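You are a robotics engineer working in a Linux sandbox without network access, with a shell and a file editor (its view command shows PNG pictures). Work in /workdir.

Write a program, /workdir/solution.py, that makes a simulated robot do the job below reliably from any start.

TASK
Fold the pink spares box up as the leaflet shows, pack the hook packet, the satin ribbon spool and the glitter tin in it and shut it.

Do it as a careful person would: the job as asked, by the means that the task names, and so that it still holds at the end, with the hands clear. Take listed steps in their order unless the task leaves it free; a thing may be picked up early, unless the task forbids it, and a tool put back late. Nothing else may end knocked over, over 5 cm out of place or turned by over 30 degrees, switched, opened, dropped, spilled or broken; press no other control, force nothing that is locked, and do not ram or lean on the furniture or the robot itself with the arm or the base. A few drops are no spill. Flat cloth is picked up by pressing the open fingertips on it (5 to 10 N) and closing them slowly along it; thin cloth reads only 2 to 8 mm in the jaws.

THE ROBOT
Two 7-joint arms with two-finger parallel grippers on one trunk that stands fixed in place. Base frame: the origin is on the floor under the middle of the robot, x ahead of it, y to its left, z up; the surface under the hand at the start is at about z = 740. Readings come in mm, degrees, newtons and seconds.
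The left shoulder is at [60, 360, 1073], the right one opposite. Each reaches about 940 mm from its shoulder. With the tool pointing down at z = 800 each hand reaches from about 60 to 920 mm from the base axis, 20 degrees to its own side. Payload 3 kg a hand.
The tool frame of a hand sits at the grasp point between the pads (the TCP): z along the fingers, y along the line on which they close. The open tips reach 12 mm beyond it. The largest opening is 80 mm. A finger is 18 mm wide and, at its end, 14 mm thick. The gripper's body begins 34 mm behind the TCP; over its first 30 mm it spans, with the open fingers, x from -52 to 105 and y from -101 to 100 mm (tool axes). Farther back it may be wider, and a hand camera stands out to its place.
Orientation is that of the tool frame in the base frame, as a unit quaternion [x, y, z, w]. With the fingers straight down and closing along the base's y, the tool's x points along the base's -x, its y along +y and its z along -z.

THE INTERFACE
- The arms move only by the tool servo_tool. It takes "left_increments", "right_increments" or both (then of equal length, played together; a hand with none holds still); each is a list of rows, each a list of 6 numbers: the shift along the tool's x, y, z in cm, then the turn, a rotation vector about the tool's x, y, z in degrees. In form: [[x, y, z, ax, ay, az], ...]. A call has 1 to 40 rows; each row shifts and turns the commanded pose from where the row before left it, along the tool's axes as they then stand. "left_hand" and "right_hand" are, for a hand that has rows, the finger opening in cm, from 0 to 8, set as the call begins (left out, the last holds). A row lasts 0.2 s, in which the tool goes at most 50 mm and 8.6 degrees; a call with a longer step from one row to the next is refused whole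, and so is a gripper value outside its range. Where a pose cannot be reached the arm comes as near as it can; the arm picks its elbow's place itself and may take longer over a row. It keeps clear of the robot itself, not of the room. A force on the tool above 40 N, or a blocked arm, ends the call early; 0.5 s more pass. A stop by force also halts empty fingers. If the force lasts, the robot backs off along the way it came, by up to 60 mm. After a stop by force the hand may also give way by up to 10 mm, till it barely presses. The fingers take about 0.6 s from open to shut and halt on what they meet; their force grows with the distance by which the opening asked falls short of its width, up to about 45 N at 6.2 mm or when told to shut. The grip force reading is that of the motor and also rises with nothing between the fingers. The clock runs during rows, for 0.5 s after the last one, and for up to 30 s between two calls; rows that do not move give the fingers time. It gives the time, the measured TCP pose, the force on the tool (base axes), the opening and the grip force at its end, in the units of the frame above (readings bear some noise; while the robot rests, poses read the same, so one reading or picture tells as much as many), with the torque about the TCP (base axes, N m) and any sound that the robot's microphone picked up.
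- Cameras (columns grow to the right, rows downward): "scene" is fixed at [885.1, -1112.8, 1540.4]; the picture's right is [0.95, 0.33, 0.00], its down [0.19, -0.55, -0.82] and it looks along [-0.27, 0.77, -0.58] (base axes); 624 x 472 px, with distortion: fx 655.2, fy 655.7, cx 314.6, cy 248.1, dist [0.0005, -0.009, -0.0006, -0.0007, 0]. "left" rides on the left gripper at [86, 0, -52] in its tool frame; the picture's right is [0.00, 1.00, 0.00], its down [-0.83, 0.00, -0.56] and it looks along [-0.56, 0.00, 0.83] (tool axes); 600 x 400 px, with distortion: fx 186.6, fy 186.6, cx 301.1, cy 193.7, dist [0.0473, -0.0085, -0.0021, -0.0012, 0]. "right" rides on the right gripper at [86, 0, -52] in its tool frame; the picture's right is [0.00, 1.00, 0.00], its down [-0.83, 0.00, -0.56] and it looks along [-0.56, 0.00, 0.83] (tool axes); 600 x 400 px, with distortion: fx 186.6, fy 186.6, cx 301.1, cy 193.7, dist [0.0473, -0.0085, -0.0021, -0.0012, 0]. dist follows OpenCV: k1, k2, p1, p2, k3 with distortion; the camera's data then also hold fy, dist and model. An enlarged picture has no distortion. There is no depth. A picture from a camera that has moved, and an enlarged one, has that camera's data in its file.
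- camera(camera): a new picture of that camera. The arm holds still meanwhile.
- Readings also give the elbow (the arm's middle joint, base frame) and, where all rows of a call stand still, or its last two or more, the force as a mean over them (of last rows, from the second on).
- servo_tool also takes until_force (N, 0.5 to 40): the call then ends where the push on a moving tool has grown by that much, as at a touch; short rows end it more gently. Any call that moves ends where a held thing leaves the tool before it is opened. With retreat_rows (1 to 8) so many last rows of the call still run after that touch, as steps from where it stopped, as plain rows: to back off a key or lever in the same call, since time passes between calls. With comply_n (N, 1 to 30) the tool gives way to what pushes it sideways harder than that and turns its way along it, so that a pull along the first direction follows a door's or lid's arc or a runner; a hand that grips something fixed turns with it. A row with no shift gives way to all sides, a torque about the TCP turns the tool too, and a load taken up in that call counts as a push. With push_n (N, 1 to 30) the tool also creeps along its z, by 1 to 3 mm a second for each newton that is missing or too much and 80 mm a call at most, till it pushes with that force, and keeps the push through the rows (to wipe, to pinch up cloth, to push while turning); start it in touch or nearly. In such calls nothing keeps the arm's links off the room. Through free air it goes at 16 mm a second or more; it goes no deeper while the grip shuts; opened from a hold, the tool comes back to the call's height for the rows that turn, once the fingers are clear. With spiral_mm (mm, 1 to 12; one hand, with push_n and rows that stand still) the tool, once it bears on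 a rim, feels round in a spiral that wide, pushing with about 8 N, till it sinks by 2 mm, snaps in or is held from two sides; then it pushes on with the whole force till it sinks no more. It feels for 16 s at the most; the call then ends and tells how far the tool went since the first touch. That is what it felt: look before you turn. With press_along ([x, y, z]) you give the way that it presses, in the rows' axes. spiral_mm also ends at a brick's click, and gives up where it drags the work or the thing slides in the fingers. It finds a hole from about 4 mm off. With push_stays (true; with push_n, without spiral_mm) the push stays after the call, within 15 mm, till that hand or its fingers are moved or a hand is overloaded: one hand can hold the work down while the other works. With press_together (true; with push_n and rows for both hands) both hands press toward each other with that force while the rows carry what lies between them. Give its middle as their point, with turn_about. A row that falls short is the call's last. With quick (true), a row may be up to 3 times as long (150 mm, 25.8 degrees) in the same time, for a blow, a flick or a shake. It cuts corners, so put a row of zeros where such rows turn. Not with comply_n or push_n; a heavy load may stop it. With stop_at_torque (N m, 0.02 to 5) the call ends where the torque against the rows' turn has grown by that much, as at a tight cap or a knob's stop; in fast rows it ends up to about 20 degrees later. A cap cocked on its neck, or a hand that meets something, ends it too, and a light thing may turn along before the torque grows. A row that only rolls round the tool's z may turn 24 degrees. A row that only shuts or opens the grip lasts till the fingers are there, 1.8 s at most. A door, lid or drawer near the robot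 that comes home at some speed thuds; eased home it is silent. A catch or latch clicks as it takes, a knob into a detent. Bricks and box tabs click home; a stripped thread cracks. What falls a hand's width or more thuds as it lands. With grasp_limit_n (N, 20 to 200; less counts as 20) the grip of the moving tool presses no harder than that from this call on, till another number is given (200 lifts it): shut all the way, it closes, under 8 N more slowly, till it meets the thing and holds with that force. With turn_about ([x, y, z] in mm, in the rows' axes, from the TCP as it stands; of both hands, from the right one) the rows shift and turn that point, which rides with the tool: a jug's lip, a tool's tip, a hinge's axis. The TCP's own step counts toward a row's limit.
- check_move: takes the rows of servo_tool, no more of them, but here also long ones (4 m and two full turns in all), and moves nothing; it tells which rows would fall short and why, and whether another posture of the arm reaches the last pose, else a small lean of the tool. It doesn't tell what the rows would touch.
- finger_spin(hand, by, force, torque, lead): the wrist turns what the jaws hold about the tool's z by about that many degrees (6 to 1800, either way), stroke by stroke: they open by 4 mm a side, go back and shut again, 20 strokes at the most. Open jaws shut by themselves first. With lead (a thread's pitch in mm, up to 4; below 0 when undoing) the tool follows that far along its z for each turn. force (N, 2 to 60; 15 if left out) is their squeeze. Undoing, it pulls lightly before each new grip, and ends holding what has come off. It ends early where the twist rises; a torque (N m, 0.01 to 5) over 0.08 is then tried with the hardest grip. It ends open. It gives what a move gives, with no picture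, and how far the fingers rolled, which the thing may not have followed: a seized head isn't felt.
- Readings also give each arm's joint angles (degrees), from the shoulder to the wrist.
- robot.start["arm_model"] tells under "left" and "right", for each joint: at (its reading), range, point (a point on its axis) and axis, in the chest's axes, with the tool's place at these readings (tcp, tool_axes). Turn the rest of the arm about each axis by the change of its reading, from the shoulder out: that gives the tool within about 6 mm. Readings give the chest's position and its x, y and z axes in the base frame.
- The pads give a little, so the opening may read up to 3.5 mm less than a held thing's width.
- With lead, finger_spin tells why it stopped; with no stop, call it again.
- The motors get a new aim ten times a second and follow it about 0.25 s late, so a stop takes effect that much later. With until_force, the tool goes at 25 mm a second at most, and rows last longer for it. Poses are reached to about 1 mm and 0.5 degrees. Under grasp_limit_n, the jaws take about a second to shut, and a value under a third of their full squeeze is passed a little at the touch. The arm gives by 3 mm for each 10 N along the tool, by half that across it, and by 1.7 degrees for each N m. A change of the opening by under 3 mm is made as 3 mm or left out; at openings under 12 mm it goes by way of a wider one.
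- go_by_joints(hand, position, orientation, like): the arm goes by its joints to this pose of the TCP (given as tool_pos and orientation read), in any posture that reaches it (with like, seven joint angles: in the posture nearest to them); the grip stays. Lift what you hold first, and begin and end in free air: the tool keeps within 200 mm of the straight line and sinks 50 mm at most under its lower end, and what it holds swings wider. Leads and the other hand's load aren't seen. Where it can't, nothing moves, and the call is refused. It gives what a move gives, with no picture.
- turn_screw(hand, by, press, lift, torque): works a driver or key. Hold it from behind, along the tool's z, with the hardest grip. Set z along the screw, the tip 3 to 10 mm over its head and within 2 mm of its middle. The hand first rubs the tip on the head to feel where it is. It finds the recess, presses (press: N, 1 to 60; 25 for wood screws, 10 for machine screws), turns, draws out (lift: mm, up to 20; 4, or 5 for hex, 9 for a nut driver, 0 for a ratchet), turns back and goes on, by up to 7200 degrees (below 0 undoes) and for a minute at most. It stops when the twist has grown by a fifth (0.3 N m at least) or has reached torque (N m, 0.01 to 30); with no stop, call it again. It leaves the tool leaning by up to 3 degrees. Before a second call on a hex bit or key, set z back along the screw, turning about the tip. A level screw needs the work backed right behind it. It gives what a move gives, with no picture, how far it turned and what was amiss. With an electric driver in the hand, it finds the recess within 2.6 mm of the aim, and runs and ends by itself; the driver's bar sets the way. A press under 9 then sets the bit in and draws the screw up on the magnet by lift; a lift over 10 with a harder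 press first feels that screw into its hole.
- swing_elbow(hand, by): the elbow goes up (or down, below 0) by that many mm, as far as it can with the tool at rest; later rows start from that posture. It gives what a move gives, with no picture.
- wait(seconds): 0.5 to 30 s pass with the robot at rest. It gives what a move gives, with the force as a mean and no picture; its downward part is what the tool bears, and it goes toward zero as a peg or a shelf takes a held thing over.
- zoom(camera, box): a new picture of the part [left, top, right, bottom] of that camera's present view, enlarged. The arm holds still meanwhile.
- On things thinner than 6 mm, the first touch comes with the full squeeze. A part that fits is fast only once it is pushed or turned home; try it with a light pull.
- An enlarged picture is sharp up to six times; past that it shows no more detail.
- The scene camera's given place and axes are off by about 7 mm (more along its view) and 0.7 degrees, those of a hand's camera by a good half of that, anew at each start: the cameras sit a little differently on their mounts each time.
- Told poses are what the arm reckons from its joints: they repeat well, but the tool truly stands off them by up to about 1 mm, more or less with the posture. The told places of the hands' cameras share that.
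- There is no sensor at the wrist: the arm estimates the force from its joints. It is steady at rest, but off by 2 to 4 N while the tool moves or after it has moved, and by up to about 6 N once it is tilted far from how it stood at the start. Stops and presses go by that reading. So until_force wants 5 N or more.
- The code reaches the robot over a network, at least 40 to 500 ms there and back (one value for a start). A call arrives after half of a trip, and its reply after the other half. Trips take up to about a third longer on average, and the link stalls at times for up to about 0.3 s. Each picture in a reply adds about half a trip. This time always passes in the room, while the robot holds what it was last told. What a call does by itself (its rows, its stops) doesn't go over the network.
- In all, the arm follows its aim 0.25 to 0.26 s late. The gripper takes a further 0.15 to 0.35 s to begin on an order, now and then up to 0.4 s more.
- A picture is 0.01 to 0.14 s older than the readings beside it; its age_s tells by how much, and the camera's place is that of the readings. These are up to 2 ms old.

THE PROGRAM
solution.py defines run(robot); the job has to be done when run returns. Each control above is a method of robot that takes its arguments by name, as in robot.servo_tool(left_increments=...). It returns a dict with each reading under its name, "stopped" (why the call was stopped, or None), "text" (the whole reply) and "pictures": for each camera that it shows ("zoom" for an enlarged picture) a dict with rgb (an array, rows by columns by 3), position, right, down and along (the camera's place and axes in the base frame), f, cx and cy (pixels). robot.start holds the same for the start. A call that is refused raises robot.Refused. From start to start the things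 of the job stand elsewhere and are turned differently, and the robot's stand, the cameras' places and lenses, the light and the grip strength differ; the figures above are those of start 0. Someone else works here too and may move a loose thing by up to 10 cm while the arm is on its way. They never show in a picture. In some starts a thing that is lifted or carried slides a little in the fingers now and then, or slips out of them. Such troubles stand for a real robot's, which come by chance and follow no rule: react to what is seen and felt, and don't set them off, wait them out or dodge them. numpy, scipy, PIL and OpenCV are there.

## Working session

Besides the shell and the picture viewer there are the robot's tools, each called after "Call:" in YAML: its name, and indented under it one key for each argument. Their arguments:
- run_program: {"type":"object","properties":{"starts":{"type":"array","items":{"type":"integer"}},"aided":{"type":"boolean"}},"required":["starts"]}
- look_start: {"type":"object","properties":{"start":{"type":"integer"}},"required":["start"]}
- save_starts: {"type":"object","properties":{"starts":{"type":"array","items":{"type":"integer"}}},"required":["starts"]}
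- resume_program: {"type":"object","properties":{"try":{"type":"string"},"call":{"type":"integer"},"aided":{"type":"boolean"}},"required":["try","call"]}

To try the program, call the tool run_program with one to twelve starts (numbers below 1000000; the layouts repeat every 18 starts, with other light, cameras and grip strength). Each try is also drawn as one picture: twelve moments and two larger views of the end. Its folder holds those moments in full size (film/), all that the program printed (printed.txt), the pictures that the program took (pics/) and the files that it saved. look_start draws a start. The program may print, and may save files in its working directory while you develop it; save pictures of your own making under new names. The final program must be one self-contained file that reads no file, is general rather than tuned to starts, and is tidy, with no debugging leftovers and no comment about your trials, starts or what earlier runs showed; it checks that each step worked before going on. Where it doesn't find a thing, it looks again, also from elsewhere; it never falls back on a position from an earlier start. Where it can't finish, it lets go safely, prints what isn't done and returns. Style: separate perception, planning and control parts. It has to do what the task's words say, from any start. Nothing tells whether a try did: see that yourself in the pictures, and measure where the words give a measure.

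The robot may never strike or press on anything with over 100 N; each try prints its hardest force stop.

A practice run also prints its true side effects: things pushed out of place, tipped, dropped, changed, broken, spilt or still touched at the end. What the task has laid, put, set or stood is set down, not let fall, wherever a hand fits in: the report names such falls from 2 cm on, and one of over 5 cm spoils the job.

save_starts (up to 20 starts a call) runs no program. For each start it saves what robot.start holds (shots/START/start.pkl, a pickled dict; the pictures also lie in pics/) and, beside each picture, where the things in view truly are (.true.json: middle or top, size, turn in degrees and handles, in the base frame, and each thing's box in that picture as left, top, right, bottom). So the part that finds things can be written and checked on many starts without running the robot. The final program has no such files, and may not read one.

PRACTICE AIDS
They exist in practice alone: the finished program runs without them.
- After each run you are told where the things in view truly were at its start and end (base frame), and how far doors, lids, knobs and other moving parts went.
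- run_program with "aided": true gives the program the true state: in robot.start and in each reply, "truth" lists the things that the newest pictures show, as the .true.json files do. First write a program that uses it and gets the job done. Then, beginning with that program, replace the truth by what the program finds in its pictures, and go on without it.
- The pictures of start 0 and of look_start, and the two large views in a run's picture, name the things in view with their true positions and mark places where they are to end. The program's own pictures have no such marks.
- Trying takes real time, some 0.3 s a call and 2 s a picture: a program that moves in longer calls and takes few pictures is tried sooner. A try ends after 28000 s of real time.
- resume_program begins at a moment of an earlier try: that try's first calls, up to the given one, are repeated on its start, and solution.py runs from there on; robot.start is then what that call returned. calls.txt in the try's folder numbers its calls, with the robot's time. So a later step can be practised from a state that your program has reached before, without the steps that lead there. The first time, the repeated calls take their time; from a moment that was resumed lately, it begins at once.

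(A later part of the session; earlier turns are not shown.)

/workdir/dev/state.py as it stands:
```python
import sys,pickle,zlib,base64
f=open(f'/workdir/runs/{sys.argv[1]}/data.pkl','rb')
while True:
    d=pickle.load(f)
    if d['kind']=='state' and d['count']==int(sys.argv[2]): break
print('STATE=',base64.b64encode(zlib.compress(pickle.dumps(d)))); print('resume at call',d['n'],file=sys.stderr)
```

```bash
cd /workdir && cat mk.sh && wc -l src/*.py && mkdir -p dev/src_075 && cp src/*.py dev/src_075/
```

```text
#!/bin/bash
# ./mk.sh CHEAT [LAST] [run_dir step]: practice build
cd /workdir; { cat src/[a-e]_*.py; echo "CHEAT=${1:-0}; LAST=${2:-99}"; [ -n "$3" ] && python3 dev/state.py $3 $4; cat dev/h.py $EXTRA; } > solution.py; python3 -m py_compile solution.py
   383 src/a_geom.py
   254 src/b_see.py
   137 src/b_world.py
   766 src/c_plan.py
   215 src/d_ctrl.py
   350 src/e_job.py
  2105 total
```

```bash
cd /workdir && cat src/e_job.py
```

```text
# ======================================================================== control: looking

WORKSPACE = vec(660, 0, TABLE_Z)
GOOD_FIT, GOOD_MATCH = 0.5, 0.45


class Eyes:
    """Takes pictures with the hands' cameras and keeps what they tell of the box and the room."""

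    def __init__(self, robot, hands, planner):
        self.robot, self.hands, self.planner = robot, hands, planner
        self.box, self.sure = None, False

    def view(self, hand):
        reply = self.hands.note(self.robot.camera(camera=hand))
        return View(reply['pictures'][hand], self.hands.mounts[hand], self.planner.bulk(self.hands.reading))

    def stereo(self, hand):
        """Four views from places close to where the hand is."""
        p, R = self.hands.aim[hand]
        inward, views = self.planner.arms[hand].inward * Y, [self.view(hand)]
        for shift in (-45 * X, 45 * (inward - X), 45 * inward + 25 * Z):
            self.hands.servo(hand, [(p + shift, R)])
            views.append(self.view(hand))
        return views

    def view_from_above(self, hands, target, angle, height, lean=0):
        """A view of a point of the box's frame in a list, which is empty if none of the hands can get there."""
        choice = self.planner.alone(self.box, view_ways(target, angle + vec(0, 25, -25, 60, -60), height, lean), hands)
        return [self.view(choice.hand)] if choice.cost < FORBIDDEN and self.hands.bring(choice, self.box) else []

    def survey(self):
        """Finds the blank, the room and the things, and sets the cameras right by the blank's outline."""
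        sets = [self.stereo(hand) for hand in HANDS]
        views = sets[0] + sets[1]
        box = search_box(views[::2], Box(*WORKSPACE[:2], 0), 420, np.arange(0, 360, 5.0))
        self.box, _, support = fit_box(views, box, (12, 8, 4, 3), 25, calibrate=True)
        if support < GOOD_FIT:
            return False
        self.map_room(room_points(sets), views)
        for hand, (angle, height, lean) in itertools.product(HANDS, ((180, 170, 0), (270, 160, 20), (0, 190, 0), (90, 190, 15))):
            views += self.view_from_above([hand], 20 * Y, angle, height, lean)
        self.box = fit_box(views, self.box, (6, 3, 2.5), 25, calibrate=True).box
        points = room_points(sets)
        for more in itertools.chain([[]], self.lookouts()):
            views += more
            self.map_room(points, views)
            if len(self.planner.room.things) == len(SHAPES):
                break
        return True

    def lookouts(self):
        """Views from above one place of the table after another."""
        for place, hand in itertools.product(((620, 0), (620, -250), (620, 250), (450, -100)), HANDS):
            yield self.view_from_above([hand], self.box.from_world(vec(*place, TABLE_Z)), 180 - self.box.yaw, 260)

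    def map_room(self, points, views):
        self.planner.room = furnish(points, self.box, {})
        found = {name: find_thing(views, name, partial(on_table_clues, name), WORKSPACE, 420, 3.0, self.open_table) for name in SHAPES}
        self.planner.room = furnish(points, self.box, {name: thing for name, (thing, match) in found.items() if match > GOOD_MATCH - 0.15})

    def open_table(self, spots):
        """Where on the table anything could lie."""
        room = self.planner.room
        return np.all([room.on_table(spots) > -60] + [block.distance(spots) > 10 for block in room.fixtures if isinstance(block, Block)], 0)

    def free_table(self, spots):
        """Where a thing to pack could have got to, outside the box."""
        apart = (np.abs(self.box.from_world(spots)[..., :2]) > (95, 75)).any(-1)
        return self.open_table(spots) & apart & (self.planner.room.fixtures[-1].distance(spots + 9 * Z) > 10)

    def track(self, hands, span={}):
        """Looks at the box: where it stands now, and how the creases of a stroke have come out. Gives the views."""
        views = [self.view(hand) for hand in hands]
        self.believe(follow_box(views, self.box, span))
        for name, thing in self.planner.room.things.items():
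            clues, top = partial(on_table_clues, name), thing.outline() + THING_HEIGHT * Z
            near = [view for view in views if np.linalg.norm(view.camera()[0] - thing.foot) < 420]
            in_sight = any(sample(clues(view)[1], view.project(top[None])).min() > 0.9 for view in near)
            if in_sight and find_thing(near, name, clues, thing.foot, 6, 3.0, self.open_table)[1] < 0.2:
                self.spot(near, name, thing.foot, 120, GOOD_MATCH + 0.15)
        return views

    def believe(self, fit):
        self.sure = fit.support > GOOD_FIT and fit.box.apart(self.box) < 20
        self.box = fit.box.changed(LOCKED if fit.box.locked() else {})

    def review(self, creases=()):
        """Looks at the box from above with both hands, for when it is not as it was believed to be."""
        views = [view for hand, angle in zip(HANDS, (0, 180)) for view in self.view_from_above([hand], 20 * Y, angle, 210, 15)]
        if views:
            self.believe(study_box(views, self.box, creases))

    def spot(self, views, name, middle, half, least=GOOD_MATCH):
        """Looks for a thing around a point of the table and enters it in the room."""
        clues = partial(on_table_clues, name)
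        thing, match = find_thing(views, name, clues, middle, half, 3.0, self.free_table)
        if match > least:
            self.planner.room.things[name] = find_thing(views, name, clues, thing.foot, 6, 1.0, self.free_table)[0]
        return match > least

    def search(self, name):
        return any(views and self.spot(views, name, WORKSPACE, 420) for views in self.lookouts())

    def in_box(self, views, packed, name):
        """The things that lie in the box, in its frame: those packed before, which may have been nudged, and another if it is seen."""
        def inside(spots):
            return (np.abs(self.box.from_world(spots)[..., :2] - (0, 1.5)) < (70, 45)).all(-1)

        def found(name, clues, middle, half):
            thing, match = find_thing(views, name, clues, self.box.to_world(middle), half, 2.0, inside)
            return {name: Thing(name, self.box.from_world(thing.foot), thing.yaw - self.box.yaw)} if match > GOOD_MATCH else {}

        things = dict(packed)
        for known in set(packed) - {TIN}:
            things.update(found(known, partial(on_table_clues, known), packed[known].foot, 30))
        return {**things, **found(name, partial(in_box_clues, self.box, things.values()), CARD * Z, 90)}


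# ======================================================================== control: the job

TRIES = 5


class Job:
    """Folds, packs and shuts the box. Each step is checked by looking, and made again if it has not come out."""

    def __init__(self, robot):
        self.planner = Planner(robot.start)
        self.hands = Hands(robot, self.planner)
        self.eyes = Eyes(robot, self.hands, self.planner)
        self.packed, self.layout = {}, 0
        self.missed = None      # a thing that was not seen where it was last expected
        self.to_do = ['fold the box', *[f'pack the {name}' for name in SHAPES], 'shut the box']

    @property
    def box(self):
        return self.eyes.box

    def run(self):
        if not any(self.eyes.survey() for _ in range(2)):
            raise Unfinished('the flat box is nowhere to be seen')
        for strokes in folding_steps():
            self.do(strokes)
        self.to_do.pop(0)
        for name in SHAPES:
            self.pack(name)
            self.to_do.pop(0)
        self.do(SHUT)
        self.to_do.pop(0)

    def withdraw(self):
        self.hands.let_go(self.box)
        if self.planner.room is not None:
            for hand in HANDS + HANDS[:1]:
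                self.hands.park(hand, self.box)

    def do(self, strokes):
        """Makes a row of strokes, each time the first one that the box still needs."""
        self.planner.failures.clear()
        for attempt in range(len(strokes) + TRIES + 1):
            rest = list(itertools.dropwhile(lambda stroke: stroke.done(self.box), strokes))
            if not rest:
                return
            if attempt < len(strokes) + TRIES:
                if attempt == 0 or self.planner.failures:
                    self.make_room(lambda box, limit: self.planner.strain(box, rest, limit))
                self.make(rest[0])
        raise Unfinished(f'could not {rest[0].what}')

    def make_room(self, strain):
        """Slides the box to a better place if the arms would be too cramped or stretched where it stands."""
        for _ in range(TRIES):
            move = self.planner.better_place(self.box, strain)
            if move is None:
                return
            shift, turn, choice = move
            self.hands.let_go(self.box)
            if self.approach(choice):
                self.follow(choice, self.box.changed(shift=shift, turn=turn))
                self.look([choice.hand])
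                return

    def approach(self, choice):
        """Brings a hand to the start of its stroke and looks. Tells whether the box is still where the stroke was planned."""
        planned = self.box
        if not self.hands.bring(choice, self.box):
            self.planner.failures.append(choice)
            return False
        return self.look([choice.hand]) and self.box.apart(planned) < 9

    def look(self, hands):
        """Checks on the box. Tells whether the hands could stay where they were for that."""
        self.eyes.track(hands)
        if self.eyes.sure:
            return True
        self.hands.let_go(self.box)
        self.eyes.review()
        return False

    def follow(self, choice, outcome):
        """Makes a stroke, and expects the box to come out in a certain way."""
        if self.hands.follow(choice.hand, self.box, choice.legs):
            self.eyes.box = outcome
            return True
        self.hands.back_off(choice.hand, 30 if any('grasp_limit_n' in leg.options for leg in choice.legs) else None)
        self.planner.failures.append(choice)
        return False

    def take_hold(self, stroke):
        """Has one hand hold the box down for a stroke."""
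        for _ in range(TRIES):
            hold, present = self.planner.pair(self.box, stroke.ways(self.box.angles), stroke.holds, self.hands.holding).hold, self.hands.holding
            if hold is None:
                return False
            if present is not None and hold.legs is present.legs and hold.hand == present.hand:
                return True
            self.hands.let_go(self.box)
            if self.approach(hold):
                if self.hands.hold(self.box, hold):
                    return True
                self.planner.failures.append(hold)
                self.hands.holding = None
                self.hands.back_off(hold.hand)
                self.eyes.review()
                break
        return False

    def make(self, stroke):
        if not self.take_hold(stroke):
            self.hands.let_go(self.box)
            self.planner.failures.append(None)
            return
        holder = self.hands.holding.hand
        work = self.planner.beside(self.box, stroke.ways(self.box.angles), other(holder), self.hands.joints(holder))
        if work.cost < FORBIDDEN and self.approach(work) and self.hands.can_follow(work, self.box):
            span = {name: (self.box.angles.get(name, 0), angle) for name, angle in stroke.leaves.items()}
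            self.follow(work, self.box.changed(stroke.leaves))
            self.eyes.track(HANDS, span)
            if not (self.eyes.sure and stroke.done(self.box)):
                self.planner.failures.append(self.hands.holding)
                self.hands.let_go(self.box)
                self.eyes.review(list(span))
        if not stroke.done(self.box):
            self.planner.failures += [work, self.hands.holding]
            self.hands.let_go(self.box)

    def pack(self, name):
        self.hands.let_go(self.box)
        self.planner.failures.clear()
        for _ in range(2 * TRIES):
            if name in self.planner.room.things or self.eyes.search(name):
                transfer = self.pick(name)
                if transfer is None or not self.put(name, transfer):
                    continue
                self.packed = self.eyes.in_box(self.eyes.track([transfer.pick.hand]), self.packed, name)
                if name in self.packed:
                    return
            views = [view for angle in (270, 90) for view in self.eyes.view_from_above(HANDS, np.zeros(3), angle, 170)]
            self.packed = self.eyes.in_box(views, self.packed, name)
            if name in self.packed:
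                return
            self.eyes.spot(views, name, WORKSPACE, 420)
        raise Unfinished(f'could not get the {name} into the box')

    def fetch(self, name):
        """Draws a thing to where it is easier to take. Tells whether there was a way to try that."""
        thing = self.planner.room.things[name]
        move = self.planner.better_spot(self.box, thing, self.packed, self.layout)
        if move is None:
            return False
        shift, drag = move
        if self.reach(name, drag) and self.follow(drag, self.box):
            del self.planner.room.things[name]
            self.eyes.spot([self.eyes.view(drag.hand)], name, thing.foot + shift, 130)
        return True

    def reach(self, name, choice):
        """Brings a hand over a thing and looks. Tells whether the thing is still where the stroke was planned."""
        things = self.planner.room.things
        if not self.hands.bring(choice, self.box):
            self.planner.failures.append(choice)
            return False
        expected = things.pop(name)
        if not self.eyes.spot([self.eyes.view(choice.hand)], name, expected.foot, 130):
            missed, self.missed = self.missed, expected
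            if missed is None or not missed.near(expected):
                return False
            things[name] = expected         # found here again from other places: its colour does not show from this one
        return things[name].near(expected)

    def pick(self, name):
        """Takes a thing up. Gives the transfer that this begins, or None if it has to be tried again."""
        things = self.planner.room.things
        self.make_room(lambda box, limit: self.planner.placing_strain(box, self.packed, [self.layout] if self.packed else [0, 1]))
        cost, grip, pick, slots = self.planner.transfer(self.box, things[name], self.packed, self.layout)
        if cost > 2 * COMFORTABLE and self.fetch(name):
            return None
        if cost >= FORBIDDEN:
            raise Unfinished(f'the {name} cannot be reached, or has no room in the box')
        if not self.reach(name, pick):
            return None
        pick = self.planner.alone(self.box, like(pick, pick_ways(self.box, things[name], grip)), (pick.hand,), but=name)
        if pick.cost >= FORBIDDEN or not self.follow(pick, self.box):
            return None
        if abs(self.hands.width(pick.hand) - SHAPES[name][grip.across]) > 6:
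            self.put_back(pick, self.box)
            return None
        if name == PACKET:
            self.layout = grip.across
        return Transfer(cost, grip, pick, slots)

    def put_back(self, pick, box):
        """Lets go of whatever a hand has taken up, on the spot where it took it."""
        self.planner.failures.append(pick)
        self.hands.travel(pick.hand, pick.postures[-1], self.box, pace=35)
        self.hands.servo(pick.hand, [box.place(raised(pick.legs[2].keys[0], h)) for h in (25, 2)], until_force=10)
        self.hands.back_off(pick.hand, pick.legs[0].opening)

    def put(self, name, transfer):
        """Carries a thing to the box and sets it down. Tells whether it has left its old place for good."""
        _, grip, pick, slots = transfer
        hand, at_first, thing = pick.hand, self.box, self.planner.room.things.pop(name)
        for _ in range(TRIES):
            planned = self.box
            place = self.planner.alone(self.box, place_ways(self.box.angles, grip, slots), (hand,), states=[self.box.angles])
            arrived = place.cost < FORBIDDEN and self.hands.bring(place, self.box, pace=35)
            self.eyes.track([hand])
            if self.hands.width(hand) < SHAPES[name][grip.across] - 8:
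                self.hands.back_off(hand, WIDE)
                return True
            if arrived and self.box.apart(planned) < 9:
                if not self.hands.follow(hand, self.box, [place.legs[0]._replace(opening=None)] + place.legs[1:]):
                    self.hands.back_off(hand, place.legs[2].opening)
                return True
            self.planner.failures += [] if arrived else [place]
        self.put_back(pick, at_first)
        self.planner.room.things[name] = thing
        return False


def run(robot):
    job = Job(robot)
    try:
        job.run()
    except (Unfinished, robot.Refused) as trouble:
        print(f'Stopped: {trouble}. Not done: {", ".join(job.to_do)}.')
    job.withdraw()
```

```bash
cd /workdir && cat > final.sh <<'EOF'
#!/bin/bash
cd /workdir; cat src/[a-e]_*.py > solution.py; python3 -m py_compile solution.py && wc -l solution.py
EOF
chmod +x final.sh; ./final.sh; python3 -m pyflakes solution.py 2>/dev/null | head; head -60 solution.py; grep -n "print(\|open(" solution.py
```

```text
2105 solution.py
"""Folds the pink mailer box, packs three things in it and shuts it (units: mm, degrees, N)."""
import itertools
from collections import namedtuple
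from functools import partial

import cv2
import numpy as np
from scipy import ndimage
from scipy.spatial import ConvexHull, cKDTree
from scipy.spatial.transform import Rotation

# ======================================================================== geometry

X, Y, Z = np.eye(3)
HANDS = ('left', 'right')
TABLE_Z = 740.0
TIP = 12.2        # fingertips beyond the TCP
FINGER = 14.0     # thickness of a fingertip
HALF_PAD = 9.0    # half the width of a fingertip


def vec(*v):
    return np.array(v, float)


def unit(v):
    return np.asarray(v, float) / np.linalg.norm(v)


def rot(axis, degrees):
    return Rotation.from_rotvec(unit(axis) * np.radians(degrees)).as_matrix()


def heading(degrees):
    return rot(Z, degrees) @ X


def pointing_down(closing):
    """Tool orientation with the fingers straight down and closing along a level direction."""
    return np.column_stack([np.cross(closing, -Z), closing, -Z])


def leaned(R, toward, degrees):
    """The orientation R with the wrist tipped toward a level direction."""
    return rot(np.cross(Z, toward), degrees) @ R


def other(hand):
    return 'right' if hand == 'left' else 'left'


def tool_pose(reading, hand):
    return vec(*reading[hand + '_tool_pos']), Rotation.from_quat(reading[hand + '_orientation']).as_matrix()


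def between(a, b, step, turn):
    """Poses from a (left out) to b, no more than step and turn apart."""
    rv = Rotation.from_matrix(a[1].T @ b[1]).as_rotvec()
    n = max(1, int(np.ceil(max(np.linalg.norm(b[0] - a[0]) / step, np.degrees(np.linalg.norm(rv)) / turn) - 1e-6)))
    return [(a[0] + (b[0] - a[0]) * k / n, a[1] @ Rotation.from_rotvec(rv * k / n).as_matrix())
2104:        print(f'Stopped: {trouble}. Not done: {", ".join(job.to_do)}.')
```

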